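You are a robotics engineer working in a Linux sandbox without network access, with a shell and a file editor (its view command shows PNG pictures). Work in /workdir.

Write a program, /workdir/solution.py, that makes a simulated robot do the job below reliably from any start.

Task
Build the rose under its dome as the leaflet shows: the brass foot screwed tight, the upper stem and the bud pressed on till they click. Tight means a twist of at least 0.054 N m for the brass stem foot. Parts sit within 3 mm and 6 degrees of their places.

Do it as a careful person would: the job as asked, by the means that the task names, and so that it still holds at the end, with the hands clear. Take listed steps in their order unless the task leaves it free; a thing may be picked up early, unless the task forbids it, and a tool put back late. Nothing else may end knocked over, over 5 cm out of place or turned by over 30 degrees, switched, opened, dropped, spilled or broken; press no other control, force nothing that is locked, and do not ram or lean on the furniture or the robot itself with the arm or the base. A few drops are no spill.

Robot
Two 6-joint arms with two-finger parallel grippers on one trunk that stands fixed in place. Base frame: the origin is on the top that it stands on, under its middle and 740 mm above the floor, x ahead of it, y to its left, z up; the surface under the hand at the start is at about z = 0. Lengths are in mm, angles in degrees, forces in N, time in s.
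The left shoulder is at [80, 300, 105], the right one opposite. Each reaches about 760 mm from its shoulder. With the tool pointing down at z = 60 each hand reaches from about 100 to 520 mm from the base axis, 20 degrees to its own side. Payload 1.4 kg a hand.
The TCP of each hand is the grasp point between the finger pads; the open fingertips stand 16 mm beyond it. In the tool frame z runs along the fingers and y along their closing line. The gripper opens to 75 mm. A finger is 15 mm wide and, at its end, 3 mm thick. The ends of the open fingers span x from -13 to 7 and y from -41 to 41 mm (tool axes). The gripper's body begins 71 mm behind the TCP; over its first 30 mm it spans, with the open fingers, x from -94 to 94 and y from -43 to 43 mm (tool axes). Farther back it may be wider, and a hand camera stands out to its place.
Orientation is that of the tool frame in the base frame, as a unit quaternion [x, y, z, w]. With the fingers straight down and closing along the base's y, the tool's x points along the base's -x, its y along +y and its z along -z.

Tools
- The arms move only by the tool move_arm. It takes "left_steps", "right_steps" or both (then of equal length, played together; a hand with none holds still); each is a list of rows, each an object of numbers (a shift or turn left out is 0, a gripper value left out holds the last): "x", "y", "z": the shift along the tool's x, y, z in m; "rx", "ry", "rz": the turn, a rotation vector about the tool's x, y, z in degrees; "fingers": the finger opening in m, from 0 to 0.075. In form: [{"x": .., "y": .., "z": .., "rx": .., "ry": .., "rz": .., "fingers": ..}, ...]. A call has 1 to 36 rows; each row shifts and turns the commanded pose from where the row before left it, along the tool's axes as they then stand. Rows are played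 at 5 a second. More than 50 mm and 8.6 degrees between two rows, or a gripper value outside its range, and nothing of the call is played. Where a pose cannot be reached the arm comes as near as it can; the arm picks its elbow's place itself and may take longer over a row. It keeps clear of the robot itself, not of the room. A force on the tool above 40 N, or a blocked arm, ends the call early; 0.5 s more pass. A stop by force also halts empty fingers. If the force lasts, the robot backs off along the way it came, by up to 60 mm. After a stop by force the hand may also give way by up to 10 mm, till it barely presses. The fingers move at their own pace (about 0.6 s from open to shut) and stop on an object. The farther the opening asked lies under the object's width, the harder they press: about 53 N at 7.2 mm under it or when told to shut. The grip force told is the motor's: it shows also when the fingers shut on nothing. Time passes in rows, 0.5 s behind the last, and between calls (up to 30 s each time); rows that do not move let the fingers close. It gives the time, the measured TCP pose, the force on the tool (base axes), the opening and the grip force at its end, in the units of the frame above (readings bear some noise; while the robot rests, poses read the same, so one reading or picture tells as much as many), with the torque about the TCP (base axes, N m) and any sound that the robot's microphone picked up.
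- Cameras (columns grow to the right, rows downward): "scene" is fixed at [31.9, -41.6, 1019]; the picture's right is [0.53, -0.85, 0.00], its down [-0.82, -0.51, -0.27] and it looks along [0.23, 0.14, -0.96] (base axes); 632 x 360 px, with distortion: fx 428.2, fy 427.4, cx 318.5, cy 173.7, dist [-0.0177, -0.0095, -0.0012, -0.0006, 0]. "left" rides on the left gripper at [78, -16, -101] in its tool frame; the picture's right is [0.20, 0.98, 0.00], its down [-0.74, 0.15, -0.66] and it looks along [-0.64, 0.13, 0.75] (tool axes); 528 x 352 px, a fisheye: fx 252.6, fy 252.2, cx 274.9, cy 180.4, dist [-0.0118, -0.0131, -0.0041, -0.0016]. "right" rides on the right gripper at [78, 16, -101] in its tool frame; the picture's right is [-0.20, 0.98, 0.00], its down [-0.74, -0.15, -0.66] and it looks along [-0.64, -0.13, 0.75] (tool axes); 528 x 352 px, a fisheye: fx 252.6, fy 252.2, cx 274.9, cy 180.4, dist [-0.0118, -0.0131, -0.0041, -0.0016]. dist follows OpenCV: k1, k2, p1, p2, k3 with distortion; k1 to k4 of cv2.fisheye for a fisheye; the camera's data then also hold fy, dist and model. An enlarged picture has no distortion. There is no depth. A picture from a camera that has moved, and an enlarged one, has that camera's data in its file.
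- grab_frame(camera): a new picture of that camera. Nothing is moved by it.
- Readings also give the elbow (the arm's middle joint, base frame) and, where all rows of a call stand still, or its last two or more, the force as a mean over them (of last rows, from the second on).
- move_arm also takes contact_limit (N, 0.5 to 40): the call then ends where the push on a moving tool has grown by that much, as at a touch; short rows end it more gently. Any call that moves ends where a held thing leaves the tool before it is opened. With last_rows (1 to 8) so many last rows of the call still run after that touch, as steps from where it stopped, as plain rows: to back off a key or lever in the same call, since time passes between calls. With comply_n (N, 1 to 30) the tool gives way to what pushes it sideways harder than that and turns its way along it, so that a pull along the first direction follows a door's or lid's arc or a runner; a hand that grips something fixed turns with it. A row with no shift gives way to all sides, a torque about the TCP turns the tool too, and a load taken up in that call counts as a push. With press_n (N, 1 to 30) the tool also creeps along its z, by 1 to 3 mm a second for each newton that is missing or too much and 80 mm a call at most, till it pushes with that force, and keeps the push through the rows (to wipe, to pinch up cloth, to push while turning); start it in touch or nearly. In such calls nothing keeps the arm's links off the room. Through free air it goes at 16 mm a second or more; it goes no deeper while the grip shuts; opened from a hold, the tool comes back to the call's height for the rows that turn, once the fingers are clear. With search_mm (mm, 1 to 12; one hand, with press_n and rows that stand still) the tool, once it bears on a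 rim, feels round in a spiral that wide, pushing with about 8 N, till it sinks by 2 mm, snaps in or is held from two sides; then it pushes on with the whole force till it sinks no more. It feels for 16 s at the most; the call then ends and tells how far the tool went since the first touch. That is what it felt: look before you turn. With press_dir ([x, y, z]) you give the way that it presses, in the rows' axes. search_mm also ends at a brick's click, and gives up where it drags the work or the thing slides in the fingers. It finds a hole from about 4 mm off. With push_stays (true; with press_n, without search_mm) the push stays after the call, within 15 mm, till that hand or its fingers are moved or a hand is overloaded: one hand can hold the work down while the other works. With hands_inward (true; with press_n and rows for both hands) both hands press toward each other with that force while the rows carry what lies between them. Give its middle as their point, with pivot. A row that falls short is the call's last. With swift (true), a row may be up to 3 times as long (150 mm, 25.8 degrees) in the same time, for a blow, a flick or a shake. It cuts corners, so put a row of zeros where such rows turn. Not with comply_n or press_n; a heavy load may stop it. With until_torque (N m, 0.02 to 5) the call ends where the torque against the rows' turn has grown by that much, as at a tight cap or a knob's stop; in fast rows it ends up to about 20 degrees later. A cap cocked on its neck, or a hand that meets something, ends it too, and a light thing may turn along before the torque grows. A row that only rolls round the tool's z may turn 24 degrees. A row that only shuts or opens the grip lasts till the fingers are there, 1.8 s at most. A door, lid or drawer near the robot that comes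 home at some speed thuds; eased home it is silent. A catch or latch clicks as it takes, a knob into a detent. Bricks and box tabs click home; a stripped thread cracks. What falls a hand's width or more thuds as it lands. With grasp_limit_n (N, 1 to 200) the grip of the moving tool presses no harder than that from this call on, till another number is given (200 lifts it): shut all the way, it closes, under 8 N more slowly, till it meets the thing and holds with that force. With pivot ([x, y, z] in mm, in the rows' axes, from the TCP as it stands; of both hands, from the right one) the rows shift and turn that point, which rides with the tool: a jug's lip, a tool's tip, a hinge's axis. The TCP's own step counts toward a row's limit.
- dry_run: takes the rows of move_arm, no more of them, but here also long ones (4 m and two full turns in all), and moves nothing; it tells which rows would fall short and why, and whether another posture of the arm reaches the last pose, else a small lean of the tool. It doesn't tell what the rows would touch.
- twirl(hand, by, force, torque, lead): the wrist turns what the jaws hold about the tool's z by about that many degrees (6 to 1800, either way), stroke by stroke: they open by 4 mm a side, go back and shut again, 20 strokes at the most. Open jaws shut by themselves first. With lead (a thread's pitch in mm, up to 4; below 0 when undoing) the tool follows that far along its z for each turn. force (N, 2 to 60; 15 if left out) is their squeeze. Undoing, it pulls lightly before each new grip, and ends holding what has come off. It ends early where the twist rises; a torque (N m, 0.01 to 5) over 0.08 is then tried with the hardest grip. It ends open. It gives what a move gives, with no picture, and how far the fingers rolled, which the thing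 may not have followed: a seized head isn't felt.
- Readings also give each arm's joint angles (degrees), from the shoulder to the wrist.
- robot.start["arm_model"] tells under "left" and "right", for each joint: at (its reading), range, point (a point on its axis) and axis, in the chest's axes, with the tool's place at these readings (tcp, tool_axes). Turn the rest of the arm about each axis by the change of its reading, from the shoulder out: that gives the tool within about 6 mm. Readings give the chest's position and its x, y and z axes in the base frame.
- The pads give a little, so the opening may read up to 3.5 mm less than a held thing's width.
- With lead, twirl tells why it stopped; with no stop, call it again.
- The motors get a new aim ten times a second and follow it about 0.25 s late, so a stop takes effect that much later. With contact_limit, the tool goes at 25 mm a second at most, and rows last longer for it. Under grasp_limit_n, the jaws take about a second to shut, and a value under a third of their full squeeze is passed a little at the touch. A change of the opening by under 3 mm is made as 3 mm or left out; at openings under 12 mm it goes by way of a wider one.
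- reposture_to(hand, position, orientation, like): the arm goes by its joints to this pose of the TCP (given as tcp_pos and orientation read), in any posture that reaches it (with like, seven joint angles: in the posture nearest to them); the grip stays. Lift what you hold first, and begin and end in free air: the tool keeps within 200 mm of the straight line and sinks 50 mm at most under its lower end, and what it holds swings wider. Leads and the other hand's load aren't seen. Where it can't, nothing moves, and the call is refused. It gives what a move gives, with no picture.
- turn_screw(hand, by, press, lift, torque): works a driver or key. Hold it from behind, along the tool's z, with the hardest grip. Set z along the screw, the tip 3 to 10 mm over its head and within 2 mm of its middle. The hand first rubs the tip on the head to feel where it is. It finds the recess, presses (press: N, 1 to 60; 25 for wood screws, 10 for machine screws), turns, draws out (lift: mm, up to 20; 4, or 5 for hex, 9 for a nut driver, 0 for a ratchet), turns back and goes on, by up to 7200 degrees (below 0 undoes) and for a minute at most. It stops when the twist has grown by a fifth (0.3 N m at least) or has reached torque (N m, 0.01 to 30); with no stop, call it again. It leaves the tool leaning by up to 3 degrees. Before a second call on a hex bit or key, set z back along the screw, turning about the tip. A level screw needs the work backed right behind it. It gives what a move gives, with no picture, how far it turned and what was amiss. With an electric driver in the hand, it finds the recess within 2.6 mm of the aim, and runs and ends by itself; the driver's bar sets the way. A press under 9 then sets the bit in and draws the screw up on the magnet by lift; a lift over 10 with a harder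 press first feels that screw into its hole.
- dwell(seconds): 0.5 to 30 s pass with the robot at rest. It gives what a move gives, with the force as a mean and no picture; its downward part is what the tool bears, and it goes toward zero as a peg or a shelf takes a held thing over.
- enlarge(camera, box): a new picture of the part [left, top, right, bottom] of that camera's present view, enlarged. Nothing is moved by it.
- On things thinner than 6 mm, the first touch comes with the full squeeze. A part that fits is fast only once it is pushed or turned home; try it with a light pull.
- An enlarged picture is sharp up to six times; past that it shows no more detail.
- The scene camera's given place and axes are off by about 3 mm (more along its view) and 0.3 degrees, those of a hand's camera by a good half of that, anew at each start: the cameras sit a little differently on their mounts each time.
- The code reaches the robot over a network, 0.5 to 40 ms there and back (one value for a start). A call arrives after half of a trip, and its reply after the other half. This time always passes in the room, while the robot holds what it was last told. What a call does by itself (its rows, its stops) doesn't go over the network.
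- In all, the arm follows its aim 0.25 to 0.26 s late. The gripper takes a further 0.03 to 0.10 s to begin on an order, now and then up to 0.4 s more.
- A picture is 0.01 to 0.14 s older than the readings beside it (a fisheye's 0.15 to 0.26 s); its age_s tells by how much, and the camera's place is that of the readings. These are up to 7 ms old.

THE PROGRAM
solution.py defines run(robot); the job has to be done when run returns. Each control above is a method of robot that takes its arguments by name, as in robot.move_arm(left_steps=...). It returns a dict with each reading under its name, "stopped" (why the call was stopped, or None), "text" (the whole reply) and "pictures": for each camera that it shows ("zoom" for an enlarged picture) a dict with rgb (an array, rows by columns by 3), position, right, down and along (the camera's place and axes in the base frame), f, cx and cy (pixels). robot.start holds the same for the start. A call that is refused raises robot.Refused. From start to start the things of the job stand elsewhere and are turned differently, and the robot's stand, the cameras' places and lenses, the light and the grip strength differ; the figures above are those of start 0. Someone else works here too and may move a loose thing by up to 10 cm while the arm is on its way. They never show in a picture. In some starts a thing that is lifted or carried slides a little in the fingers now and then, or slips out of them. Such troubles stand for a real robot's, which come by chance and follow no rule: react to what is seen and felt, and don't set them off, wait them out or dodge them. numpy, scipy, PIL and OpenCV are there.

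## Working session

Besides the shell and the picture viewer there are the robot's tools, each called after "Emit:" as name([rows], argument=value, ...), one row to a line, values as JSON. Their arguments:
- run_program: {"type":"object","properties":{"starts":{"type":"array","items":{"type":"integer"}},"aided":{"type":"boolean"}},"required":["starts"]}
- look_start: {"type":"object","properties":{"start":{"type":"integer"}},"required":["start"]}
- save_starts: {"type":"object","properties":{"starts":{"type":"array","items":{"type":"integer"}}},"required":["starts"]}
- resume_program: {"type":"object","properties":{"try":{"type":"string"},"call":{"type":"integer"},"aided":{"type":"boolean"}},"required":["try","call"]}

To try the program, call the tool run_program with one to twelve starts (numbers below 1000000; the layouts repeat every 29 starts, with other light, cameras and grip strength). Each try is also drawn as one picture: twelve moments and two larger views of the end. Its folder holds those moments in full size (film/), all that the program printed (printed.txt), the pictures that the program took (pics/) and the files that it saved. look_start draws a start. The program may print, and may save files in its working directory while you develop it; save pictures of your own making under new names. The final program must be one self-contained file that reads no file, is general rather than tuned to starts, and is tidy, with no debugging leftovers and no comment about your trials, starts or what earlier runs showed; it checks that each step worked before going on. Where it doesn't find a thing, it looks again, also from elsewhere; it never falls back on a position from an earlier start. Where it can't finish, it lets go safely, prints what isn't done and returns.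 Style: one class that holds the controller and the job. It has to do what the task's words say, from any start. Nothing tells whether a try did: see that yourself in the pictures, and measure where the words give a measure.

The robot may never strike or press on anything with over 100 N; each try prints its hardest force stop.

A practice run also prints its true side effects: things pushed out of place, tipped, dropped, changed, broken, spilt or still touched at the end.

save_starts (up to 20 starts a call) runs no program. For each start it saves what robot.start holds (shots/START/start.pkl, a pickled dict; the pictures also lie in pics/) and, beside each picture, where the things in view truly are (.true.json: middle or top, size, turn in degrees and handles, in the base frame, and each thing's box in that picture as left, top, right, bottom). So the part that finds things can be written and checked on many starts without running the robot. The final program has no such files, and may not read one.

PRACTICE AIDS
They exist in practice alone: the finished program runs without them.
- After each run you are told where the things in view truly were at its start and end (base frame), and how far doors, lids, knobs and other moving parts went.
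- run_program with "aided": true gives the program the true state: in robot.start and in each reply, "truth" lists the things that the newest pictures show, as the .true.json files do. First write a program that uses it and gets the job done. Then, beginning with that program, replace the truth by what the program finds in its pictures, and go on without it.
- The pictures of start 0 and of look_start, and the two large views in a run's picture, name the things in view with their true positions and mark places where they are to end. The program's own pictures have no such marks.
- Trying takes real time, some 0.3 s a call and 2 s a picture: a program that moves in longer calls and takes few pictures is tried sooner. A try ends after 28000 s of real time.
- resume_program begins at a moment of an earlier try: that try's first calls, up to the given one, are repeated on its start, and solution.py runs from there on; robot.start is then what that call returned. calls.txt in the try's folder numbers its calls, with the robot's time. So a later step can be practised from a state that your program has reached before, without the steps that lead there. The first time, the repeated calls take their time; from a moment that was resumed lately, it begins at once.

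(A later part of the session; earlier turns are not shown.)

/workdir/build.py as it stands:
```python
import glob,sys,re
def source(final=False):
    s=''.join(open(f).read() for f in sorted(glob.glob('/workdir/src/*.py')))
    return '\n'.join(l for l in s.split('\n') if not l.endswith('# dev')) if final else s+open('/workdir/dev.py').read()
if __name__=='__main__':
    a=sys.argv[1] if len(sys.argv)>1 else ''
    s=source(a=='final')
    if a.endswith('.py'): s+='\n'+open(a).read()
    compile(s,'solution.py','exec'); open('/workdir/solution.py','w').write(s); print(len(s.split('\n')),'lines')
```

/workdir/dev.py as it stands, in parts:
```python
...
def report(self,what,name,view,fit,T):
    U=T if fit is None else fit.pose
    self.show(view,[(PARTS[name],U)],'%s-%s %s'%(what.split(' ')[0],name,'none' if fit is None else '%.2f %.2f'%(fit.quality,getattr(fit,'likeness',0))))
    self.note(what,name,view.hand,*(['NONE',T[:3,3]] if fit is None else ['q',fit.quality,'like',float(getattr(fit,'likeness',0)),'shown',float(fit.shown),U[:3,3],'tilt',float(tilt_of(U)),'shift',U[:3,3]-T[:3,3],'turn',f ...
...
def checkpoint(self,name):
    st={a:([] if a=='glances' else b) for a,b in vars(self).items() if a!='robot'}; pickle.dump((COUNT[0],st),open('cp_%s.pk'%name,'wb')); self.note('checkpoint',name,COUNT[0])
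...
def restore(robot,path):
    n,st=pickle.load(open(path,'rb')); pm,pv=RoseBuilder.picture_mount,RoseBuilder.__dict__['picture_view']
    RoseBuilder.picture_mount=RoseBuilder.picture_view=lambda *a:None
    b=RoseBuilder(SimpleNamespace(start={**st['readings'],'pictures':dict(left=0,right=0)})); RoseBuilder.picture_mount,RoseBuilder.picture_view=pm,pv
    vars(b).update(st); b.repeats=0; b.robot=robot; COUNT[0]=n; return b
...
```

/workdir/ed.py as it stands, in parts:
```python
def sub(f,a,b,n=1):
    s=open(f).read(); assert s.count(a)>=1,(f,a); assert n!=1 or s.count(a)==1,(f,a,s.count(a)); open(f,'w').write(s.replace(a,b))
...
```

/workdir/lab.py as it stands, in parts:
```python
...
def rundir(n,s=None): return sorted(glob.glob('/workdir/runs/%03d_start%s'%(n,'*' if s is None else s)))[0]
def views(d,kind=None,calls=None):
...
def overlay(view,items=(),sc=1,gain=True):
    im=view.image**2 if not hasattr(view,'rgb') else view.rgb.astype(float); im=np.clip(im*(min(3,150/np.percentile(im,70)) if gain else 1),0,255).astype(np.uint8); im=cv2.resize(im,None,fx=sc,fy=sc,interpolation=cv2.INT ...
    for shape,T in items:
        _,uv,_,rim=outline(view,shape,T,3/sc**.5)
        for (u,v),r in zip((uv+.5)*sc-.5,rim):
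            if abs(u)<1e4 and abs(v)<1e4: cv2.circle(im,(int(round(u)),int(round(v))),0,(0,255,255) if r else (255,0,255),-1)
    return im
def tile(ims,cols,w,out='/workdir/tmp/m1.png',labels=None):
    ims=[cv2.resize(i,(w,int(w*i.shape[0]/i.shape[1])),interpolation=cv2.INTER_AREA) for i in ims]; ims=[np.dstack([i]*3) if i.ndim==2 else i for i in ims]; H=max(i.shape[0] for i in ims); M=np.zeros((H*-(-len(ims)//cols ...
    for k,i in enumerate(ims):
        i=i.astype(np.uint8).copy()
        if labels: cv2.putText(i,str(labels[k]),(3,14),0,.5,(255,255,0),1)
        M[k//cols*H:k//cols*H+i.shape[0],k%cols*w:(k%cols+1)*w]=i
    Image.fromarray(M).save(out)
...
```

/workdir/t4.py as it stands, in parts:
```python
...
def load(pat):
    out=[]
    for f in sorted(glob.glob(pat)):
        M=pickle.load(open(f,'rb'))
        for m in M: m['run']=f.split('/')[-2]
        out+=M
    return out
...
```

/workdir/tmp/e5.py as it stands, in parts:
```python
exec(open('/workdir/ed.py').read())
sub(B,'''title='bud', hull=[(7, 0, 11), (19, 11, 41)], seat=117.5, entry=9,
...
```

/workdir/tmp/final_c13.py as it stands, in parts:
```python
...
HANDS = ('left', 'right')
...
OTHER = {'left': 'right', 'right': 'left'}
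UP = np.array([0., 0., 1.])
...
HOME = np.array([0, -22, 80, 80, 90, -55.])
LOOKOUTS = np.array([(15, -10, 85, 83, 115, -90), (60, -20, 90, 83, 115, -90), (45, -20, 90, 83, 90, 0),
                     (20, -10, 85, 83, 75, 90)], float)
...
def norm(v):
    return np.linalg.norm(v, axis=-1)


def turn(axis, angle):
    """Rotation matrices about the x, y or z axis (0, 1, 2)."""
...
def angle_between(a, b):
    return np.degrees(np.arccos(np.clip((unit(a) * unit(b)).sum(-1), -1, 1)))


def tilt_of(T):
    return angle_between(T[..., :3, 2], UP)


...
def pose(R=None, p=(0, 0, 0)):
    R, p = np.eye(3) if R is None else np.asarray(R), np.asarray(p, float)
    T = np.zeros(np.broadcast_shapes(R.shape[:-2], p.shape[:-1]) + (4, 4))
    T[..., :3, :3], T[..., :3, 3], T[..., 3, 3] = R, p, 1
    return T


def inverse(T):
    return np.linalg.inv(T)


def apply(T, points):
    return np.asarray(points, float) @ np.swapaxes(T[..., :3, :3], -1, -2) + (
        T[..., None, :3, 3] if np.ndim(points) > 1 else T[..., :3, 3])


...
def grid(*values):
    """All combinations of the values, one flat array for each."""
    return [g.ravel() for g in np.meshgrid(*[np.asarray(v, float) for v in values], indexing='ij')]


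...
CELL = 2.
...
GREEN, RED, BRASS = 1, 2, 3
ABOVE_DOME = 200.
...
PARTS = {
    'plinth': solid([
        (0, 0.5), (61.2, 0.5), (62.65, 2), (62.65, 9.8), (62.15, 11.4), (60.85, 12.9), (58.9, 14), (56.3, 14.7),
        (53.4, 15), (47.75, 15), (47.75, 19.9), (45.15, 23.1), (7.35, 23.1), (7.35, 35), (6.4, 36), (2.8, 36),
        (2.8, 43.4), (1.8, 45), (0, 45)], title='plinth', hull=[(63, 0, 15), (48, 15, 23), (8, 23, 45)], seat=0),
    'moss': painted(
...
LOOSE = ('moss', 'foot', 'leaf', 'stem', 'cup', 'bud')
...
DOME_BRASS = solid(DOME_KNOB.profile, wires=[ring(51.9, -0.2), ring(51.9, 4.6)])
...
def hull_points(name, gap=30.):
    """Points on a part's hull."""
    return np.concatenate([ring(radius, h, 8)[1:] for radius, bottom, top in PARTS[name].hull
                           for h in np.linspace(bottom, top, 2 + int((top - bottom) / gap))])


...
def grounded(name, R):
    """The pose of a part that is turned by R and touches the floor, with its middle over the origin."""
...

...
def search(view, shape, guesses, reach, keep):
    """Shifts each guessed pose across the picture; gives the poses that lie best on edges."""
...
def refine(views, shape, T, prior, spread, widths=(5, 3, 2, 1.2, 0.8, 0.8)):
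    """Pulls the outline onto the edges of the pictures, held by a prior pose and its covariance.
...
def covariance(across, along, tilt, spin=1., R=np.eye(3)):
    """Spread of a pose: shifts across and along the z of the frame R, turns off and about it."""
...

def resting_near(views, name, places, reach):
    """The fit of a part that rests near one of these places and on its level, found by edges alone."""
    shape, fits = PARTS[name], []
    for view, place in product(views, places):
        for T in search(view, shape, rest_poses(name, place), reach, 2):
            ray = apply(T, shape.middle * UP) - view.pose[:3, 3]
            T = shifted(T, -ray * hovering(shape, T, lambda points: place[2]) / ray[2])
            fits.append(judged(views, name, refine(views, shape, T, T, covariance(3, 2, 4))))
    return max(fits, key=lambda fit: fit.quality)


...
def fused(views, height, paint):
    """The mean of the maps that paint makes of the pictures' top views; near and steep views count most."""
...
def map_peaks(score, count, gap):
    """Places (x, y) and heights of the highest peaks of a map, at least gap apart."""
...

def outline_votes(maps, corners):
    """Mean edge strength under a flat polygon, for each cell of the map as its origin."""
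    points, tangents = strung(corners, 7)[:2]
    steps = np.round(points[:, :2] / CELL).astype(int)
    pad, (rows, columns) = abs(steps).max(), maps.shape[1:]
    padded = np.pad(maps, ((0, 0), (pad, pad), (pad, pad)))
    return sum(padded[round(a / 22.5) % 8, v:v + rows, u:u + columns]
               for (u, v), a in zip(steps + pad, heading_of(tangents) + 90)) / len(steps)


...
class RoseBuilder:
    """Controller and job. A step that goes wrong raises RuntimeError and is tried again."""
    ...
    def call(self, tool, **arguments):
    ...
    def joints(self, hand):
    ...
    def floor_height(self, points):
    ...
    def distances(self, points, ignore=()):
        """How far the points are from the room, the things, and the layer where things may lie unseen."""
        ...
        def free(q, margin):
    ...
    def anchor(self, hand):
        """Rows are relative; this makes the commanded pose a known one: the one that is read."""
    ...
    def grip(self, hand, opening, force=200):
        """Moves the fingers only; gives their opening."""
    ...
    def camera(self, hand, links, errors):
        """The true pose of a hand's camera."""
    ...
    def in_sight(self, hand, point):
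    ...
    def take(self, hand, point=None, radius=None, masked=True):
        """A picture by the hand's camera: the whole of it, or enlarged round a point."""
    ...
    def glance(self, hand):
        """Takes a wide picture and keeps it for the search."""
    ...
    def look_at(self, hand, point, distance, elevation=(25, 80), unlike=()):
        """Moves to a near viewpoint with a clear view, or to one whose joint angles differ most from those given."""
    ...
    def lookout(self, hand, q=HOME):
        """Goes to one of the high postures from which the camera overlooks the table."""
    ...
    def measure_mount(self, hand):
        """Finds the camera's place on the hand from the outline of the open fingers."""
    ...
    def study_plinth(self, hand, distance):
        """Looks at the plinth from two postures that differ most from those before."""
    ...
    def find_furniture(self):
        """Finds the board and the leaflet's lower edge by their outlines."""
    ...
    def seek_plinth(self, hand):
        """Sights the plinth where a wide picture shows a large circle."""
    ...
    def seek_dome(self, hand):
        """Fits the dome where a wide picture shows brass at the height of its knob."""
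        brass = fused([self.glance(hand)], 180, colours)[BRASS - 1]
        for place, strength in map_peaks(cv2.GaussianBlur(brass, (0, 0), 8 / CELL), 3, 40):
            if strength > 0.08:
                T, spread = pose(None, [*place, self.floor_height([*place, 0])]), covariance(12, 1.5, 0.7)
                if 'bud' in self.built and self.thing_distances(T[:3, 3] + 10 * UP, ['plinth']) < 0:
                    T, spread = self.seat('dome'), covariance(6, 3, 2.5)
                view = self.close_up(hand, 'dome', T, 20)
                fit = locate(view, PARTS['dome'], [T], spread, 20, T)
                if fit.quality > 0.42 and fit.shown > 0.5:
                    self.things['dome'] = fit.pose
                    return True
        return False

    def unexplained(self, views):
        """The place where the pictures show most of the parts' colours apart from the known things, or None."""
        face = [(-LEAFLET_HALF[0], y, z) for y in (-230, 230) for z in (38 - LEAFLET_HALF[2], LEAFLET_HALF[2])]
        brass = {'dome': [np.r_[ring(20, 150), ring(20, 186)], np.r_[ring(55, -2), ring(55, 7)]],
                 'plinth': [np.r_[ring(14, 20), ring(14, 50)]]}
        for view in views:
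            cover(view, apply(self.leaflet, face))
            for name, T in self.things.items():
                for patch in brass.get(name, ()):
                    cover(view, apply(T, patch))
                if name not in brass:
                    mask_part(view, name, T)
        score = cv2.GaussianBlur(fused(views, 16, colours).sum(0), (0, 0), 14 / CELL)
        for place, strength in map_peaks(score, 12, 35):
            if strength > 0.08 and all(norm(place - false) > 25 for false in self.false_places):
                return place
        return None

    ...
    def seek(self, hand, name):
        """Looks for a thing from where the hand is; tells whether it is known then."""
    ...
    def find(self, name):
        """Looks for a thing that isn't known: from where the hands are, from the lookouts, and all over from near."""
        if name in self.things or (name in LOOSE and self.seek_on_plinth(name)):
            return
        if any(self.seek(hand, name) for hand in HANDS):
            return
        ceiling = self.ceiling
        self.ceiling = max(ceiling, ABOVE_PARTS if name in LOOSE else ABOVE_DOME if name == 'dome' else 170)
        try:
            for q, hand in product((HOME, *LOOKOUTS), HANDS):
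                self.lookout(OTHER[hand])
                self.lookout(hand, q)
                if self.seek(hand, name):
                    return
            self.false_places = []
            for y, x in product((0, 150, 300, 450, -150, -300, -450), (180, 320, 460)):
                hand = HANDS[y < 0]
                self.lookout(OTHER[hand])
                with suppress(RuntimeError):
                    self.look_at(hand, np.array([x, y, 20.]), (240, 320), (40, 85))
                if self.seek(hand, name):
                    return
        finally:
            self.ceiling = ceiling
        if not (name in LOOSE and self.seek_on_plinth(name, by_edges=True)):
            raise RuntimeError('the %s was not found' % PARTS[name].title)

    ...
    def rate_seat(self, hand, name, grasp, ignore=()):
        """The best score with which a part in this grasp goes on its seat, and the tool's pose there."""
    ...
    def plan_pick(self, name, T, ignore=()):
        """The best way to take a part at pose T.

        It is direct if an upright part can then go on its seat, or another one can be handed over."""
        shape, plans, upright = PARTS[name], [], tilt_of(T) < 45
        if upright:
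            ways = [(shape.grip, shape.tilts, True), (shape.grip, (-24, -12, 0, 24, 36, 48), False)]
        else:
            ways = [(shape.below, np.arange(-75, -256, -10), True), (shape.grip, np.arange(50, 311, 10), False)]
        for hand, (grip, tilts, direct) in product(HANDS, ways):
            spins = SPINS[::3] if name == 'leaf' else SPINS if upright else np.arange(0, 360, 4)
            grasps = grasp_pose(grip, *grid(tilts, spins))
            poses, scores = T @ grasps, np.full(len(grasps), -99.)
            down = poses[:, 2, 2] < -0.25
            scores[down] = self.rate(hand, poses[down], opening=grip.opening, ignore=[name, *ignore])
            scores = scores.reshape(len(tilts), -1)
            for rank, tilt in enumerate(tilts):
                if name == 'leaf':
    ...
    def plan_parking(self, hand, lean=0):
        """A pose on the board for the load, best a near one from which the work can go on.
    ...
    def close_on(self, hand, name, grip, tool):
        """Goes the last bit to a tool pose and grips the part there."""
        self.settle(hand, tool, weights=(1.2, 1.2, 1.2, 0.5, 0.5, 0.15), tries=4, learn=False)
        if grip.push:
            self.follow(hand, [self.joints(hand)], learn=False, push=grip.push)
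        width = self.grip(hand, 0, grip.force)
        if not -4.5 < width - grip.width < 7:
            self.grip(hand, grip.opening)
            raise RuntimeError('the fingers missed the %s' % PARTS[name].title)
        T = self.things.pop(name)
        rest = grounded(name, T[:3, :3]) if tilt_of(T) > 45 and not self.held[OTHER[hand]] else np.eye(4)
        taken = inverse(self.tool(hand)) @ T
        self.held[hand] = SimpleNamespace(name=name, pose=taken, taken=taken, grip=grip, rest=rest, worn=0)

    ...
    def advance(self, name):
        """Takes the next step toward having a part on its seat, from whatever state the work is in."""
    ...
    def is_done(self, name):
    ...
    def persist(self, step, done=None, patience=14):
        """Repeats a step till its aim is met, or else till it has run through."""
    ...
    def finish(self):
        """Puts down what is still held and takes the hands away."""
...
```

```bash
cd /workdir; sed -n 276,370p src/d_motion.py; ls runs | tail -20; ls runs/066_start28 | head -30; tail -30 runs/066_start28/printed.txt; sed -n 830,852p runs/066_start28/calls.txt | cut -c1-150
```

```text
        The lead is built up gently before and eased afterwards, so that no joint is shaken loose or creeps on.
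        Also gives the last direction of each joint, and the last bias."""
        last = self.links(hand)
        lag, directions, aims = self.aim[hand] - last - self.biased[hand], np.zeros(6), []
        for true in path:
            q, bias = self.as_read(hand, true), self.bias(hand, true, push)
            moving = abs(q - last) > 0.04
            directions = np.where(moving, np.sign(q - last), directions)
            terms = lag_terms(hand, q, directions) * self.drag[hand]
            needed = np.where(moving, terms.sum(1), lag)
            if not aims:
                aims += [self.aim[hand] + k * (needed - lag + bias - self.biased[hand]) for k in (0.4, 0.8)]
            lag, last = needed, np.where(moving, q, last)
            aims.append(last + lag + bias)
        aims += [aims[-1] - k * terms[:, :2].sum(1) for k in (0, 0, 0, 0.2, 0.4)]
        return list(np.clip(aims, LOWER + 0.5, UPPER - 0.5)), directions, bias

    def follow(self, hand, path, opening=None, learn=True, push=0., **options):
        """Moves through true joint angles, a row for each; in free air it learns how far the joints stay behind."""
        aims, directions, self.biased[hand] = self.lead(hand, path, push)
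        self.play(hand, aims, opening, **options)
        self.resting[hand] = True
        if learn:
            terms = lag_terms(hand, self.links(hand), directions) * abs(directions)[:, None]
            lag = aims[-3] - self.links(hand) - self.biased[hand]
            surprise = np.clip(lag - (terms * self.drag[hand]).sum(1), -0.6, 0.6)
            weight = PARTS[self.held[hand].name].weight if self.held[hand] else 0
            P = self.doubt[hand] + np.diag([0.02, 0.002, 0.002, max(0.01, 0.07 * weight)]) ** 2
            spread = np.einsum('jab,jb->ja', P, terms)
            gain = spread / ((spread * terms).sum(1) + (0.2 if len(path) < 6 else 0.35) ** 2)[:, None]
            self.drag[hand] = self.drag[hand] + gain * surprise[:, None]
            self.doubt[hand] = P - gain[:, :, None] * spread[:, None]

    def travel(self, hand, goals):
        """Goes round all obstacles to the first of these joint angles to which there is a free way.

        Near dome and plinth it goes in short legs, and the other hand checks on them before each."""
        corners = next((way for way in (self.route(hand, q) for q in goals) if way is not None), None)
        if corners is None:
            raise RuntimeError('no free way for the %s arm' % hand)
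        for a, b in zip(corners, corners[1:]):
            legs = np.linspace(a, b, 2 + int(self.passes_near(hand, a, b) * norm((b - a) * LEVERS) / 120))
            for start, end in zip(legs, legs[1:]):
                if self.passes_near(hand, start, end):
                    self.watch(OTHER[hand])
                way = end - start
                count = 3 + int(max(norm(way * LEVERS) / (16 if self.held[hand] else 24), abs(way).max() / 4.4))
                self.follow(hand, start + way * eased(count)[:, None])

    def passes_near(self, hand, a, b):
        """Whether dome or plinth, if someone has shifted them, could stand in the way between two postures."""
        centres, radii, _ = self.spheres(hand, subdivide(np.array([a, b]), 4), self.opening(hand), self.held[hand])
        names = ['plinth', 'dome', *self.built]
        top = max([apply(self.things[n], [0, 0, 2 * PARTS[n].middle])[2] for n in names if n in self.things] + [0])
        low = centres[..., 2] - radii < top + 8
        return bool((low & (self.thing_distances(centres, names) - radii < 105)).any())

    def go_to(self, hand, T):
        self.travel(hand, [self.solve(hand, T)])

    def line(self, hand, goal, stride):
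        """True joint angles that take the tool straight to a pose."""
        T = self.tool(hand)
        length = max(norm(goal[:3, 3] - T[:3, 3]), 2 * norm(rotvec(goal[:3, :3] @ T[:3, :3].T)))
        count = 1 + int(length / stride)
        path = self.solve(hand, between(T, goal, np.arange(1, count + 1) / count))
        if self.joint_margin(hand, path).min() < -1:
            raise RuntimeError('out of reach for the %s arm' % hand)
        return path

    def slide(self, hand, goal, stride=8, **options):
        self.follow(hand, self.line(hand, goal, stride), **options)

    def trim(self, hand, goal, point, weights):
        """The weighted miss of a point of the tool, and the joint angles that mend it best.

        A joint either rests or slips a fair step, and each that slips brings its own scatter."""
        subsets = (np.arange(1, 64)[:, None] >> np.arange(6)) & 1
        q, T = self.joints(hand), self.tool(hand)
        miss = np.r_[apply(goal, point) - apply(T, point), rotvec(goal[:3, :3] @ T[:3, :3].T)] * weights
        J = jacobian(hand, q)
        J[:3] += np.radians(np.cross(J[3:].T, T[:3, :3] @ point)).T
        J *= np.array(weights)[:, None]
        steps = np.linalg.pinv(J * subsets[:, None]) @ miss * subsets
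        steps = np.sign(steps) * np.maximum(abs(steps), 0.12) * subsets
        cost = norm(steps @ J.T - miss) ** 2 + 0.06 * subsets @ (SCATTER * norm(J.T)) ** 2
        cost += 99 * (self.joint_margin(hand, q + steps) < 1)
        return norm(miss), q + steps[cost.argmin()]

    def settle(self, hand, goal, point=(0, 0, 16), weights=(2, 2, 0.7, 0.7, 0.7, 0.15), tries=8, learn=True):
        """Trims the pose till the weighted miss is under one. A joint that has stuck is urged on."""
        urge = np.zeros(6)
        for _ in range(tries):
            miss, q = self.trim(hand, goal, point, weights)
            self.note('    settle', hand, miss, q - self.joints(hand), level=2)  # dev
061_start193
061_start194
061_start195
061_start196
061_start197
062_start193
063_start185
064_start185
065_start178
066_start198
066_start215
066_start219
066_start228
066_start229
066_start230
066_start231
066_start25
066_start26
066_start27
066_start28
calls.txt
film
film.png
pics
printed.txt
solution.py
Stopped, because the dome was not found. Not done: dome.
830 1717.5 s move_arm
831 1718.8 s move_arm
832 1722.5 s move_arm
833 1722.5 s enlarge
834 1723.4 s enlarge
835 1727.1 s move_arm
836 1727.1 s enlarge
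837 1730.8 s move_arm
838 1730.8 s enlarge
839 1733.6 s move_arm
840 1734.3 s reposture_to
841 1735.1 s reposture_to
842 1736.2 s move_arm
843 1737.2 s dwell
844 1737.2 s grab_frame
845 1738.3 s dwell
846 1738.3 s grab_frame
847 1738.4 s enlarge
848 1738.6 s enlarge
849 1744.2 s move_arm
850 1744.2 s grab_frame
851 1744.2 s enlarge
852 1744.4 s grab_frame
```

```bash
cd /workdir; cat x26.py; ls runs/058*; cat ed.py; cat lg.sh; grep -n "def \|^[A-Z_]* =" src/a_geometry.py
```

```text
def run(robot):
    b=restore(robot,'/workdir/runs/057_start20/cp_dome.pk'); b.refresh()
    for share in (0.25,0.45,0.65):
        b.fetch('dome'); hand=next(h for h in HANDS if b.held[h]); spun=b.rate_seat(hand,'dome',inverse(b.held[hand].pose))[1]
        way=subdivide(b.route(hand,b.solve(hand,b.tool_for(hand,b.seat('dome',172),spun))),2); way=way[1:int(share*len(way))+1]
        b.follow(hand,way); print('drop at',(b.tool(hand)@b.held[hand].pose)[:3,3],tilt_of(b.tool(hand)@b.held[hand].pose))
        b.held[hand]=None; b.grip(hand,40); b.call('dwell',seconds=6)
        for h in HANDS: b.glance(h)
        t=b.truth['dome']; print(share,t['centre'],t['tilt'],t['yaw'],'plinth',b.truth['plinth']['centre'],'call',COUNT[0])
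        if t['tilt']>10: b.checkpoint('fallen'); break
calls.txt
cp_fallen.pk
dev.log
film
film.png
pics
printed.txt
solution.py
v0839_001_measure-dome.jpg
v0841_002_measure-dome.jpg
v0849_003_load-dome.jpg
v0857_004_dome-dome.jpg
v0859_005_dome-dome.jpg
v0866_006_measure-dome.jpg
v0868_007_measure-dome.jpg
v0878_008_load-dome.jpg
v0887_009_dome-dome.jpg
v0893_010_measure-dome.jpg
v0895_011_measure-dome.jpg
v0901_012_load-dome.jpg
view0825.pk
view0829.pk
view0830.pk
view0835.pk
view0837.pk
view0839.pk
view0841.pk
view0849.pk
view0854.pk
view0855.pk
view0856.pk
view0857.pk
view0858.pk
view0859.pk
view0862.pk
view0864.pk
view0866.pk
view0868.pk
view0878.pk
view0883.pk
view0884.pk
view0885.pk
view0886.pk
view0887.pk
view0891.pk
view0893.pk
view0895.pk
view0901.pk
view0906.pk
view0907.pk
def sub(f,a,b,n=1):
    s=open(f).read(); assert s.count(a)>=1,(f,a); assert n!=1 or s.count(a)==1,(f,a,s.count(a)); open(f,'w').write(s.replace(a,b))
A,B,C,D,E,F,G,H,I=['/workdir/src/'+x for x in ('a_geometry.py','b_parts.py','c_vision.py','d_motion.py','e_look.py','f_find.py','g_plan.py','h_handle.py','i_job.py')]
#!/bin/bash
# lg.sh run [from to] : main events
f=$(ls -d /workdir/runs/$1)/dev.log
if [ -z "$2" ]; then grep -E "checkpoint|TROUBLE|STOP|lift|parking|meeting|screwing|seated|lowered|heard|tight True|END|gripped (moss|leaf|stem|cup|bud|dome)" $f | cut -c1-${W:-130}
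else awk -v a=$2 -v b=$3 '$1>=a && $1<=b' $f | grep -v -E "${X:-watch|settle}" | cut -c1-${W:-170}; fi
18:HANDS = ('left', 'right')
19:SIDE = {'left': -1, 'right': 1}
20:OTHER = {'left': 'right', 'right': 'left'}
21:UP = np.array([0., 0., 1.])
22:DOWNWARD = np.diag([-1., 1., -1.])
25:LOWER = np.array([-120, -50, 28, -88, 14, -118.])
26:UPPER = np.array([120, 118, 158, 88, 166, 118.])
27:FRICTION = np.array([0.6, 0.6, 1.05, 1.3, 1., 0.8])
28:SCATTER = np.array([0.1, 0.25, 0.25, 0.14, 0.1, 0.12])
29:BACKLASH = np.array([0.19, 0.06, 0.06, 0.11, 0.1, 0.])
30:STIFFNESS = np.array([80., 80., 80., 10., 10., 10.])
31:LEVERS = np.array([5.5, 6., 5.5, 4., 3., 1.6])
32:WRIST_TO_TCP = np.array([44., 0., 166.3])
33:TOOL_AT_ZERO = np.array([[0., 0., 1.], [0., 1., 0.], [-1., 0., 0.]])
37:USUAL_ERRORS = np.r_[0.15, 0.3, np.zeros(10), 0.035, 0.04, 0.17, -0.3, 0, -0.4, 0, -0.77]
38:ERROR_SPREAD = np.r_[0.35, 0.25, 0.25, [2.5] * 3, [0.4] * 3, [0.2] * 3, 0.02, 0.05, 0.15, [1.] * 3, 0.18, 0.25]
41:HOME = np.array([0, -22, 80, 80, 90, -55.])
42:LOOKOUTS = np.array([(15, -10, 85, 83, 115, -90), (60, -20, 90, 83, 115, -90), (45, -20, 90, 83, 90, 0),
46:FINGER = np.array([(16, -5, 7, 3), (4, -14, 7, 6), (-9, -24, 7, 10), (-20, -33, 7, 13), (-30, -42, 7, 17),
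50:def unit(v):
55:def norm(v):
59:def turn(axis, angle):
71:def rotation(vector):
75:def rotvec(R):
79:def angle_between(a, b):
83:def tilt_of(T):
87:def heading_of(v):
91:def swing(a, b):
96:def pose(R=None, p=(0, 0, 0)):
103:def inverse(T):
107:def apply(T, points):
112:def shifted(T, by):
116:def backed(T, by):
121:def ring(radius, height=0., count=48):
126:def grid(*values):
131:def arm_base(hand):
135:def chain(hand, q):
151:def forward(hand, q):
155:def solve_joints(hand, T):
176:def jacobian(hand, q):
182:def weight_torques(hand, q):
191:def lag_terms(hand, q, directions):
197:def yielding(hand, q, force, point):
205:def finger_points(opening):
212:def hand_spheres(hand, opening):
222:def arm_spheres(hand, q, opening):
233:def sphere_gap(a, a_radii, b, b_radii):
239:def box_distance(points, T, half):
244:def cylinder_distance(points, T, radius, bottom, top):
252:def between(A, B, fractions):
258:def subdivide(corners, step):
264:def eased(count):
```

```bash
cd /workdir
cat > x28.py <<'EOF'
def run(robot):
    b=RoseBuilder(SimpleNamespace(start=pickle.load(open('/workdir/shots/28/start.pkl','rb'))))
    b.robot=robot; COUNT[0]=841
    b.call('dwell',seconds=1)
    for h in HANDS: b.anchor(h)
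    b.built=list(LOOSE); b.tight=True
    for hand in HANDS: b.persist(lambda: b.lookout(hand))
    for hand in HANDS:
        b.lookout(OTHER[hand]); b.measure_mount(hand)
        for q in (*LOOKOUTS,HOME):
            b.lookout(hand,q); b.seek_plinth(hand)
    b.find('plinth')
    for hand in HANDS: b.persist(lambda: b.study_plinth(hand,(280,380)))
    b.find_furniture()
    b.ceiling=120
    for hand in HANDS: b.persist(lambda: b.study_plinth(hand,(160,230)))
    for hand in HANDS: b.lookout(hand)
    b.ceiling=0
    b.checkpoint('fallen'); print('call',COUNT[0],b.things['plinth'][:3,3],b.misfit)
    b.ceiling=ABOVE_DOME
    for hand in HANDS:
        for q in (*LOOKOUTS,HOME):
            b.lookout(hand,q); b.take(hand)
            p=np.array([432,-113,62.])
            if b.in_sight(hand,p): b.take(hand,p,150)
EOF
python build.py x28.py
```

```text
2362 lines
```

Emit:
resume_program(try="066_start28", call=841)

```text
start 28: the program ran to its end; ended at 2072 s after 120 calls; force stops 0; side effects: none; picture: runs/068_start28/film.png
truly, at the start (base frame, mm): round plinth middle [310.0, 100.0, 32.0], turned -90.0 degrees; moss ring middle [288.0, 217.0, 15.0], turned -9.0 degrees; leaf trio middle [432.0, 325.0, 16.0], turned 50.0 degrees; petal cup middle [375.0, 235.0, 23.0], turned -90.0 degrees; clear dome middle [412.0, -35.0, 100.0], turned -90.0 degrees; brass stem foot middle [423.0, 112.0, 16.0], turned -29.0 degrees; upper stem middle [176.0, -8.0, 8.0], turned -165.0 degrees; inner bud middle [452.0, 215.0, 29.0], turned -94.0 degrees; rose dome board middle [340.0, 100.0, 9.0], turned -90.0 degrees; rose dome leaflet middle [600.0, 165.0, 133.0], turned -89.0 degrees; kraft stock box middle [688.0, 454.0, 23.0], turned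 -88.0 degrees
truly, at the end (base frame, mm): round plinth middle [309.0, 100.0, 32.0], turned -92.0 degrees; moss ring middle [310.0, 100.0, 38.0], turned 15.0 degrees; leaf trio middle [316.0, 103.0, 88.0], turned 26.0 degrees; petal cup middle [309.0, 100.0, 133.0], turned -129.0 degrees; clear dome middle [432.0, -113.0, 62.0], turned -155.0 degrees; brass stem foot middle [309.0, 100.0, 73.0], turned 14.0 degrees; upper stem middle [309.0, 100.0, 114.0], turned 50.0 degrees; inner bud middle [309.0, 100.0, 147.0], turned -102.0 degrees; rose dome board middle [340.0, 100.0, 9.0], turned -90.0 degrees; rose dome leaflet middle [600.0, 165.0, 133.0], turned -89.0 degrees
call 931 [308.64 100.85   9.  ] 22.09407896837455
```

```bash
cd /workdir; cat > tmp/d1.py <<'EOF'
exec(open('/workdir/lab.py').read())
vs=views(rundir(68)); vs=[v for v in vs if v.call>931]
tile([overlay(v) for v in vs],5,330,labels=['%d %s'%(v.call,v.hand) for v in vs])
EOF
python tmp/d1.py
```

```text
(no output)
```

View /workdir/tmp/m1.png

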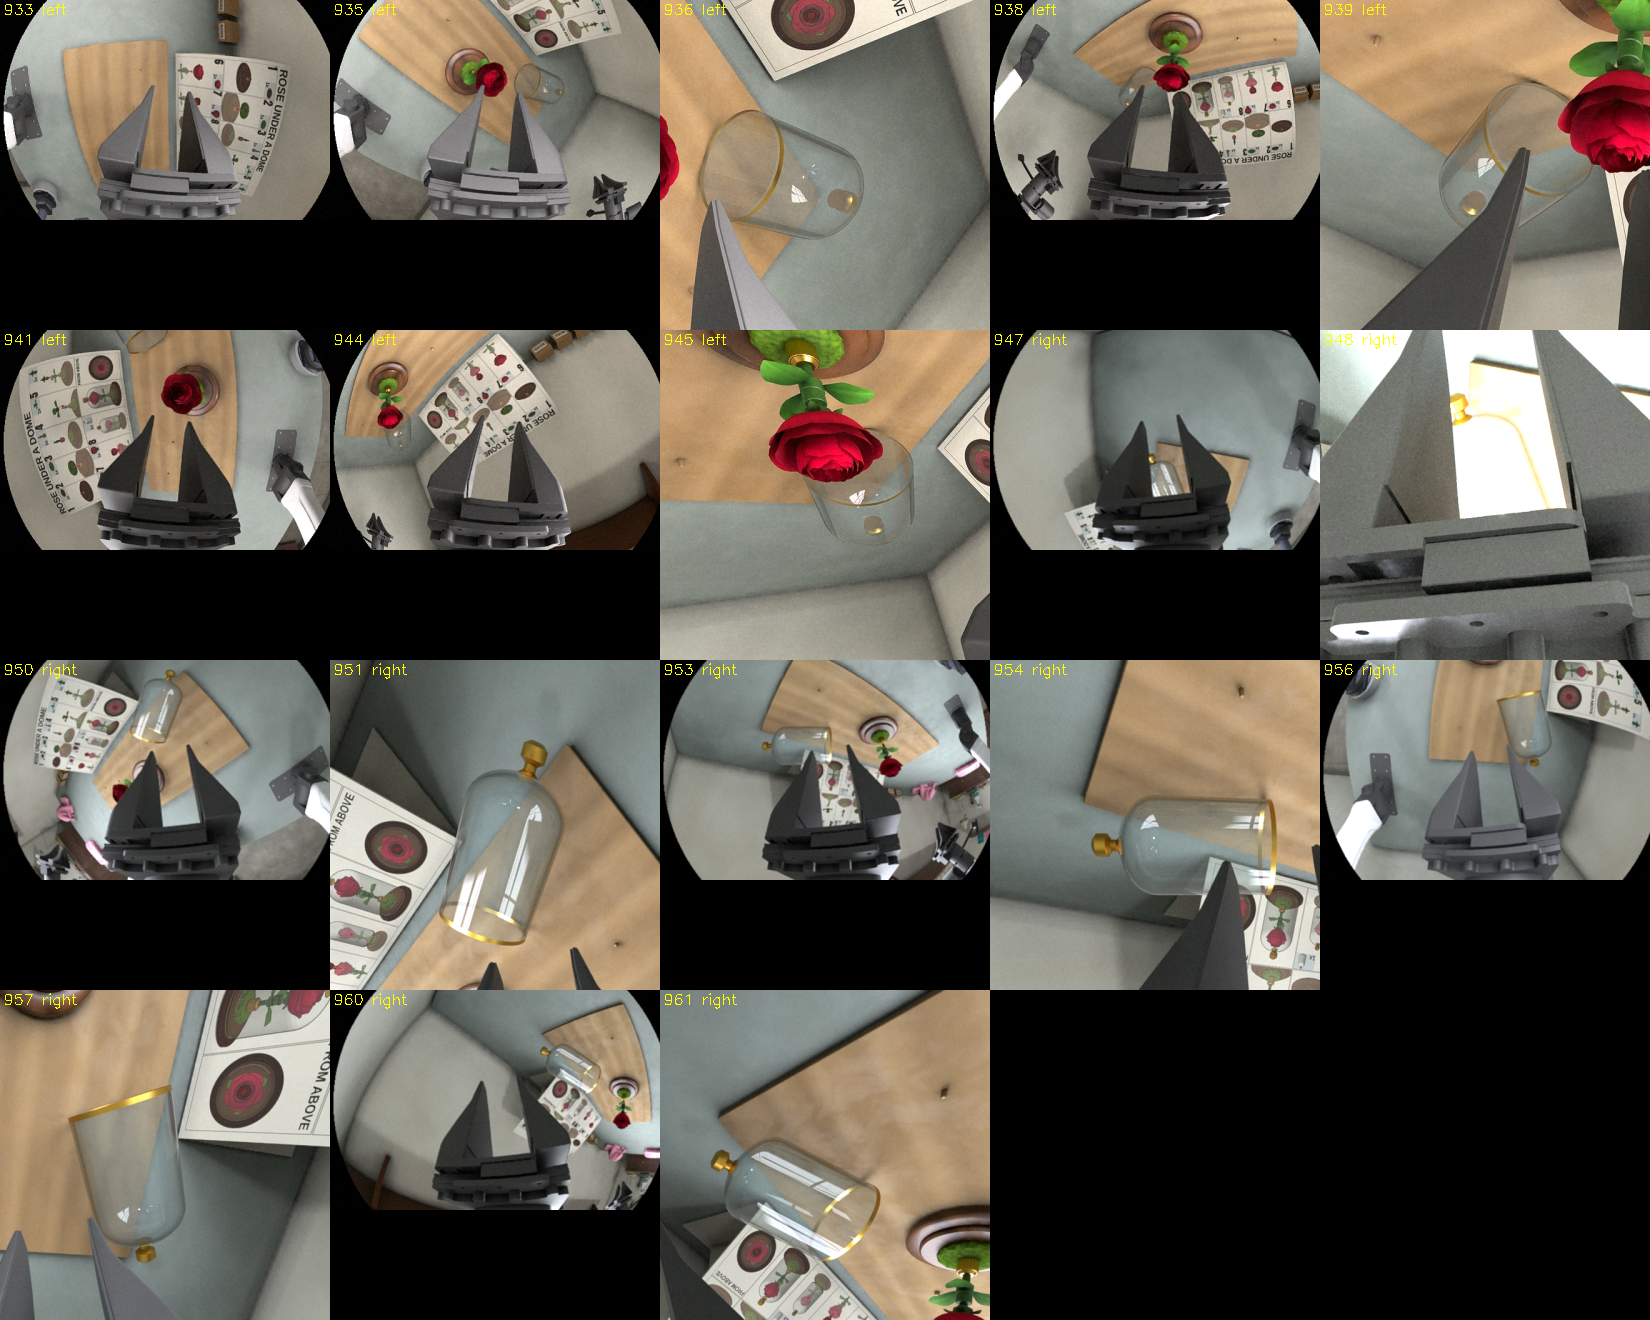

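```bash
cd /workdir; cat > tmp/d2.py <<'EOF'
exec(open('/workdir/lab.py').read())
d=rundir(68); b=restore(None,d+'/cp_fallen.pk'); vs=views(d)
for v in vs: v.pose=b.camera(v.hand,v.links,b.errors[v.hand])
wide=[v for v in vs if v.dist is not None and v.call>931]
for v in wide: v.free[266:]=0
t=time.time()
knobs=[(s,np.r_[p,h]) for h in range(40,191,15) for p,s in map_peaks(cv2.GaussianBlur(fused(wide,h,colours)[BRASS-1],(0,0),8/CELL),3,40)]
knobs.sort(key=lambda k:-k[0]); print(time.time()-t,len(wide))
for k in knobs[:14]: print('%.3f'%k[0],k[1])
knob=knobs[0][1]
def toppled(views,knob,shape,step=5):
    yaw,tilt=grid(np.arange(0,360,step),np.arange(0,121,step))
    R=turn(2,yaw)@turn(1,tilt); G=pose(R,knob-171*R[...,2])
    low=apply(G,hull_points('dome'))[...,2].min(1)
    G=G[(low>-12)&(low<25)]
    fits=[refine(views,DOME_BRASS,T,T,covariance(6,6,4),(9,6,3,2,1.2,.8)) for v in views for T in search(v,shape,G,12,4)]
    return max(fits,key=lambda f:f.quality),len(G),fits
z=[v for v in vs if v.dist is None and v.call>931]
out=[]
for v in z:
    for nm,sh in (('brass',DOME_BRASS),('all',PARTS['dome'])):
        t=time.time(); f,n,fits=toppled([v],knob,sh)
        print(v.call,nm,n,'%.1fs q %.2f shown %.2f'%(time.time()-t,f.quality,f.shown),apply(f.pose,[0,0,90.5]),f.pose[:3,2],np.array([x.quality for x in fits]))
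EOF
python tmp/d2.py
```

```text
2.718738079071045 10
0.504 [ 472. -184.   55.]
0.461 [ 462. -184.   70.]
0.410 [ 482. -182.   40.]
0.323 [ 452. -186.   85.]
0.261 [ 446. -188.  100.]
0.235 [ 438. -192.  115.]
0.228 [ 430. -194.  130.]
0.216 [ 422. -196.  145.]
0.203 [ 414. -198.  160.]
0.192 [ 406. -200.  175.]
0.178 [ 396. -204.  190.]
0.143 [312. 102.  55.]
0.113 [314.  98.  40.]
0.112 [ 406. -156.  160.]
936 brass 432 1.3s q 0.79 shown 0.83 [ 430.55 -114.45   61.53] [ 0.42 -0.91  0.  ] [0.79 0.39 0.79 0.4 ]
936 all 432 2.0s q 0.79 shown 0.83 [ 430.5  -114.37   61.62] [ 0.42 -0.91  0.  ] [0.79 0.79 0.41 0.79]
939 brass 432 1.3s q 0.72 shown 0.70 [ 432.5  -113.47   62.2 ] [ 0.42 -0.91  0.01] [0.72 0.71 0.59 0.59]
939 all 432 2.0s q 0.72 shown 0.70 [ 432.51 -113.43   62.22] [ 0.42 -0.91  0.01] [0.72 0.71 0.59 0.59]
945 brass 432 1.0s q 0.69 shown 1.00 [ 431.86 -113.45   59.59] [ 0.41 -0.91 -0.  ] [0.69 0.63 0.51 0.43]
945 all 432 1.6s q 0.69 shown 1.00 [ 431.73 -113.22   59.73] [ 0.41 -0.91 -0.  ] [0.69 0.63 0.47 0.69]
948 brass 432 1.4s q 0.33 shown 0.55 [ 434.34 -108.99   59.5 ] [ 0.49 -0.87 -0.12] [0.33 0.33 0.33 0.24]
948 all 432 2.2s q 0.35 shown 0.55 [ 434.2  -109.99   61.31] [ 0.48 -0.87 -0.12] [0.31 0.35 0.33 0.35]
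951 brass 432 1.3s q 0.72 shown 1.00 [ 433.94 -113.69   62.66] [ 0.43 -0.9   0.  ] [0.72 0.58 0.72 0.66]
951 all 432 2.0s q 0.72 shown 1.00 [ 433.94 -113.68   62.65] [ 0.43 -0.9   0.  ] [0.72 0.72 0.71 0.6 ]
954 brass 432 1.3s q 0.72 shown 1.00 [ 431.8  -112.67   61.42] [ 0.43 -0.9   0.  ] [0.72 0.36 0.43 0.42]
954 all 432 2.0s q 0.72 shown 1.00 [ 431.79 -112.68   61.42] [ 0.43 -0.9   0.  ] [0.71 0.36 0.48 0.72]
957 brass 432 1.3s q 0.63 shown 1.00 [ 433.14 -111.15   61.41] [ 0.43 -0.9   0.  ] [0.63 0.43 0.37 0.63]
957 all 432 1.9s q 0.64 shown 1.00 [ 433.13 -111.15   61.44] [ 0.43 -0.9   0.  ] [0.63 0.64 0.63 0.63]
961 brass 432 1.2s q 0.74 shown 1.00 [ 433.37 -113.73   62.47] [ 0.43 -0.9  -0.  ] [0.74 0.74 0.38 0.36]
961 all 432 1.9s q 0.74 shown 1.00 [ 433.35 -113.75   62.47] [ 0.43 -0.9  -0.01] [0.74 0.73 0.74 0.74]
```

```bash
cd /workdir; cat > tmp/e1.py <<'EOF'
exec(open('/workdir/ed.py').read())
sub(C,'''def resting_near(''','''def toppled(view, knob):
    """The fit of the dome in any attitude in which it can rest with its knob near that point."""
    yaw, tilt = grid(np.arange(0, 360, 5), np.arange(0, 121, 5))
    R = turn(2, yaw) @ turn(1, tilt)
    guesses = pose(R, knob - PARTS['dome'].grip.height * R[..., 2])
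    lowest = apply(guesses, hull_points('dome'))[..., 2].min(1)
    fits = [refine([view], DOME_BRASS, T, T, covariance(6, 6, 4), (9, 6, 3, 2, 1.2, 0.8))
            for T in search(view, DOME_BRASS, guesses[(lowest > -12) & (lowest < 30)], 12, 6)]
    return max(fits, key=lambda fit: fit.quality)


def resting_near(''')
sub(F,'''    def unexplained(''','''    def seek_toppled(self, views):
        """Looks from near for a dome that lies or leans, wherever the pictures agree on brass that may be its knob."""
        peaks = [(strength, np.r_[place, height]) for height in range(40, 191, 15)
                 for place, strength in brass_peaks(views, height)]
        knobs = []
        for _, knob in sorted(peaks, key=lambda peak: -peak[0]):
            if all(norm(knob - other) > 50 for other in knobs):
                knobs.append(knob)
        for knob, again in product(knobs[:4], (0, 1, 1)):
            hand = HANDS[int(knob[1] < 0)]
            self.lookout(OTHER[hand])
            with suppress(RuntimeError):
                self.look_at(hand, knob, (300, 380), (35, 85), [self.joints(hand)] * again)
            view = self.take(hand, knob, 190)
            fit = toppled(view, knob)
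            self.report('toppled', 'dome', view, fit, pose(None, knob))  # dev
            if fit.quality > 0.55 and fit.shown > 0.6:
                self.things['dome'] = fit.pose
                return True
        return False

    def unexplained(''')
sub(F,'''        brass = fused([self.glance(hand)], 180, colours)[BRASS - 1]
        for place, strength in map_peaks(cv2.GaussianBlur(brass, (0, 0), 8 / CELL), 3, 40):
''','''        for place, strength in brass_peaks([self.glance(hand)], 180):
''')
sub(C,'''def outline_votes(''','''def brass_peaks(views, height):
    """Where on the level plane at that height the pictures show the most brass, and how much."""
    return map_peaks(cv2.GaussianBlur(fused(views, height, colours)[BRASS - 1], (0, 0), 8 / CELL), 3, 40)


def outline_votes(''')
sub(F,'''        ceiling = self.ceiling
        self.ceiling = max(''','''        ceiling, earlier = self.ceiling, len(self.glances)
        self.ceiling = max(''')
sub(F,'''                if self.seek(hand, name):
                    return
        finally:''','''                if self.seek(hand, name):
                    return
            if name == 'dome' and self.seek_toppled(self.glances[earlier:]):
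                return
        finally:''')
sub(G,'''        else:
            ways = [(shape.below''','''        elif name == 'dome':
            ways = [(shape.grip, (53, 61, 69, 77, 85, 30, 0, -30, -45, -55), False)]
        else:
            ways = [(shape.below''')
sub(H,'''        rest = grounded(name, T[:3, :3]) if tilt_of(T) > 45 and not self.held[OTHER[hand]] else np.eye(4)
''','''        lying = name in LOOSE and tilt_of(T) > 45 and not self.held[OTHER[hand]]
        rest = grounded(name, T[:3, :3]) if lying else np.eye(4)
''')
EOF
python tmp/e1.py
cat > tmp/d3.py <<'EOF'
exec(open('/workdir/lab.py').read())
b=restore(None,rundir(68)+'/cp_fallen.pk')
def lying(c,yaw):
    R=turn(2,yaw)@turn(1,90); return pose(R,np.array(c)-90.5*R[:,2])
def tryit(T):
    b.things['dome']=T; b.held={h:None for h in HANDS}; p=b.plan_pick('dome',T)
    tool=T@p.grasp; s='%s tilt %d score %.1f elev %.0f closing %.0f'%(p.hand,p.tilt,p.score,90-angle_between(tool[:3,2],-UP),90-angle_between(tool[:3,1],UP))
    if p.score>-18:
        del b.things['dome']; tk=inverse(p.grasp); b.held[p.hand]=SimpleNamespace(name='dome',pose=tk,taken=tk,grip=p.grip,rest=np.eye(4),worn=0)
        s+=' seat %.1f'%b.rate_seat(p.hand,'dome',p.grasp)[0]
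        try: s+=' park %s'%b.plan_parking(p.hand)[:3,3]
        except RuntimeError as e: s+=' NOPARK'
    return s
print(tryit(lying((432,-113,61),-65)))
rg=np.random.default_rng(1); n=0
while n<40:
    a=rg.uniform(-140,20); r=rg.uniform(130,260); yaw=a+rg.normal(0,50); c=b.things['plinth'][:3,3]+r*turn(2,a)[:,0]; c[2]=52+b.floor_height(c)
    T=lying(c,yaw); P=apply(T,hull_points('dome')); b.things.pop('dome',None)
    if b.distances(P+[0,0,12]).min()<0: continue
    n+=1; print(apply(T,[0,0,171]).round(),'yaw %4.0f'%yaw,tryit(T))
EOF
time python tmp/d3.py
```

```text
right tilt 85 score 22.1 elev 84 closing 4 seat 29.3 park [ 406. -142.    9.]
[ 503. -168.   61.] yaw  -42 right tilt 85 score 23.6 elev 73 closing 16 seat 29.2 park [274. 342.   9.]
[ 121. -135.   52.] yaw -108 right tilt 69 score -1.8 elev 24 closing -64 seat 29.1 park [ 384. -142.    9.]
[ 291. -206.   61.] yaw -111 right tilt 61 score 16.5 elev 61 closing 0 seat 29.9 park [ 384. -142.    9.]
[ 376. -115.   61.] yaw  -82 right tilt 85 score 19.3 elev 73 closing 16 seat 29.2 park [ 406. -142.    9.]
[ 236. -133.   61.] yaw -107 right tilt -55 score 25.3 elev 55 closing -4 seat -103.0 park [ 362. -142.    9.]
[ 348. -148.   61.] yaw  -45 right tilt 85 score 23.1 elev 84 closing -4 seat 29.2 park [ 406. -142.    9.]
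[ 301. -129.   61.] yaw  -85 right tilt 77 score 18.1 elev 76 closing 4 seat 29.3 park [ 406. -142.    9.]
[ 137. -131.   52.] yaw -140 right tilt -55 score 21.5 elev 54 closing -8 seat -103.0 park [ 362. -142.    9.]
[ 471. -114.   61.] yaw  -47 right tilt 85 score 22.8 elev 81 closing 8 seat 29.5 park [ 406. -120.    9.]
[ 255. -214.   61.] yaw -103 right tilt 77 score 18.1 elev 69 closing -16 seat 29.3 park [ 406. -142.    9.]
[ 438. -173.   61.] yaw  -84 right tilt 69 score 19.1 elev 69 closing -4 seat 29.1 park [ 406. -142.    9.]
[ 175. -178.   61.] yaw -134 right tilt 77 score -4.4 elev 29 closing 60 seat 29.9 park [ 406. -142.    9.]
[ 176. -171.   52.] yaw  -81 right tilt 77 score 18.2 elev 72 closing -12 seat 29.5 park [ 406. -142.    9.]
[ 68. -29.  52.] yaw -188 left tilt -55 score -97.6 elev 33 closing -48
[ 172. -133.   61.] yaw -131 right tilt -55 score 0.8 elev 46 closing -28 seat -103.0 park [ 406. -142.    9.]
[ 412. -166.   61.] yaw  -60 right tilt 85 score 22.2 elev 85 closing 0 seat 29.9 park [ 406. -142.    9.]
[478. -24.  61.] yaw  -77 right tilt 85 score 19.3 elev 73 closing 16 seat 29.2 park [318. 342.   9.]
[  80. -106.   52.] yaw -162 right tilt 85 score 20.5 elev 77 closing -12 seat 29.5 park [ 406. -142.    9.]
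[ 383. -135.   61.] yaw  -57 right tilt 85 score 21.9 elev 85 closing 0 seat 29.9 park [ 406. -142.    9.]
[ 207. -140.   61.] yaw -116 right tilt 53 score 10.9 elev 20 closing -64 seat -256.2 park [ 406. -142.    9.]
[214. -41.  61.] yaw -211 right tilt 85 score 22.0 elev 84 closing 4 seat 29.3 park [ 406. -142.    9.]
[421. -87.  61.] yaw -110 left tilt 85 score 22.5 elev 62 closing 28 seat 11.6 park [ 406. -142.    9.]
[352. -86.  61.] yaw -129 left tilt 85 score 22.3 elev 73 closing 16 seat 8.3 park [ 406. -142.    9.]
[ 220. -116.   61.] yaw -136 left tilt 85 score 23.1 elev 73 closing 16 seat 8.3 park [ 406. -142.    9.]
[ 319. -193.   61.] yaw  -56 right tilt 85 score 22.7 elev 84 closing -4 seat 29.2 park [ 406. -142.    9.]
[148. -89.  61.] yaw -155 right tilt 69 score 13.7 elev 69 closing -4 seat 29.1 park [ 406. -142.    9.]
[ 336. -135.   61.] yaw -118 left tilt 85 score 22.7 elev 62 closing 28 seat 11.6 park [ 406. -142.    9.]
[189. -99.  61.] yaw -150 left tilt 85 score 22.5 elev 81 closing 8 seat 11.6 park [ 406. -142.    9.]
[ 345. -176.   61.] yaw  -63 right tilt 85 score 21.8 elev 84 closing -4 seat 29.2 park [ 406. -142.    9.]
[345. -94.  61.] yaw -115 left tilt 85 score 23.3 elev 69 closing 20 seat 9.7 park [ 406. -142.    9.]
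[360. -96.  61.] yaw -114 left tilt 85 score 23.0 elev 66 closing 24 seat 7.7 park [ 384. -142.    9.]
[ 300. -125.   61.] yaw -129 left tilt 85 score 22.7 elev 69 closing 20 seat 9.7 park [ 406. -142.    9.]
[ 118. -115.   52.] yaw -165 right tilt 85 score 19.7 elev 77 closing -12 seat 29.5 park [ 406. -142.    9.]
[ 286. -111.   61.] yaw -136 left tilt 85 score 22.4 elev 73 closing 16 seat 8.3 park [ 406. -142.    9.]
[ 381. -229.   61.] yaw  -78 right tilt 85 score 21.5 elev 84 closing -4 seat 29.2 park [ 406. -142.    9.]
[ 425. -200.   61.] yaw  -44 right tilt 85 score 24.2 elev 84 closing 4 seat 29.3 park [ 384. -142.    9.]
[520. -51.  61.] yaw  -32 right tilt 85 score 21.6 elev 50 closing 40 seat 29.9 park [274. 342.   9.]
[312. -61.  61.] yaw -143 left tilt 85 score 21.5 elev 81 closing 8 seat 11.6 park [ 406. -142.    9.]
[ 422. -102.   61.] yaw  -45 right tilt 85 score 22.7 elev 84 closing 4 seat 29.3 park [ 406. -142.    9.]
[264.  -5.  52.] yaw    6 right tilt 85 score 25.0 elev 84 closing 4 seat 29.3 park [ 406. -142.    9.]
real	0m15.496s
user	0m15.016s
sys	0m0.413s
```

```bash
cd /workdir
cat > x29.py <<'EOF'
def run(robot):
    b=restore(robot,'/workdir/runs/068_start28/cp_fallen.pk'); COUNT[0]=841
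    b.call('dwell',seconds=1)
    for h in HANDS: b.anchor(h)
    try: b.persist(lambda: b.advance('dome'), lambda: b.is_done('dome'), patience=6)
    except Exception as e: print('stopped',e)
    b.finish(); print(b.built)
EOF
python build.py x29.py
```

```text
2385 lines
```

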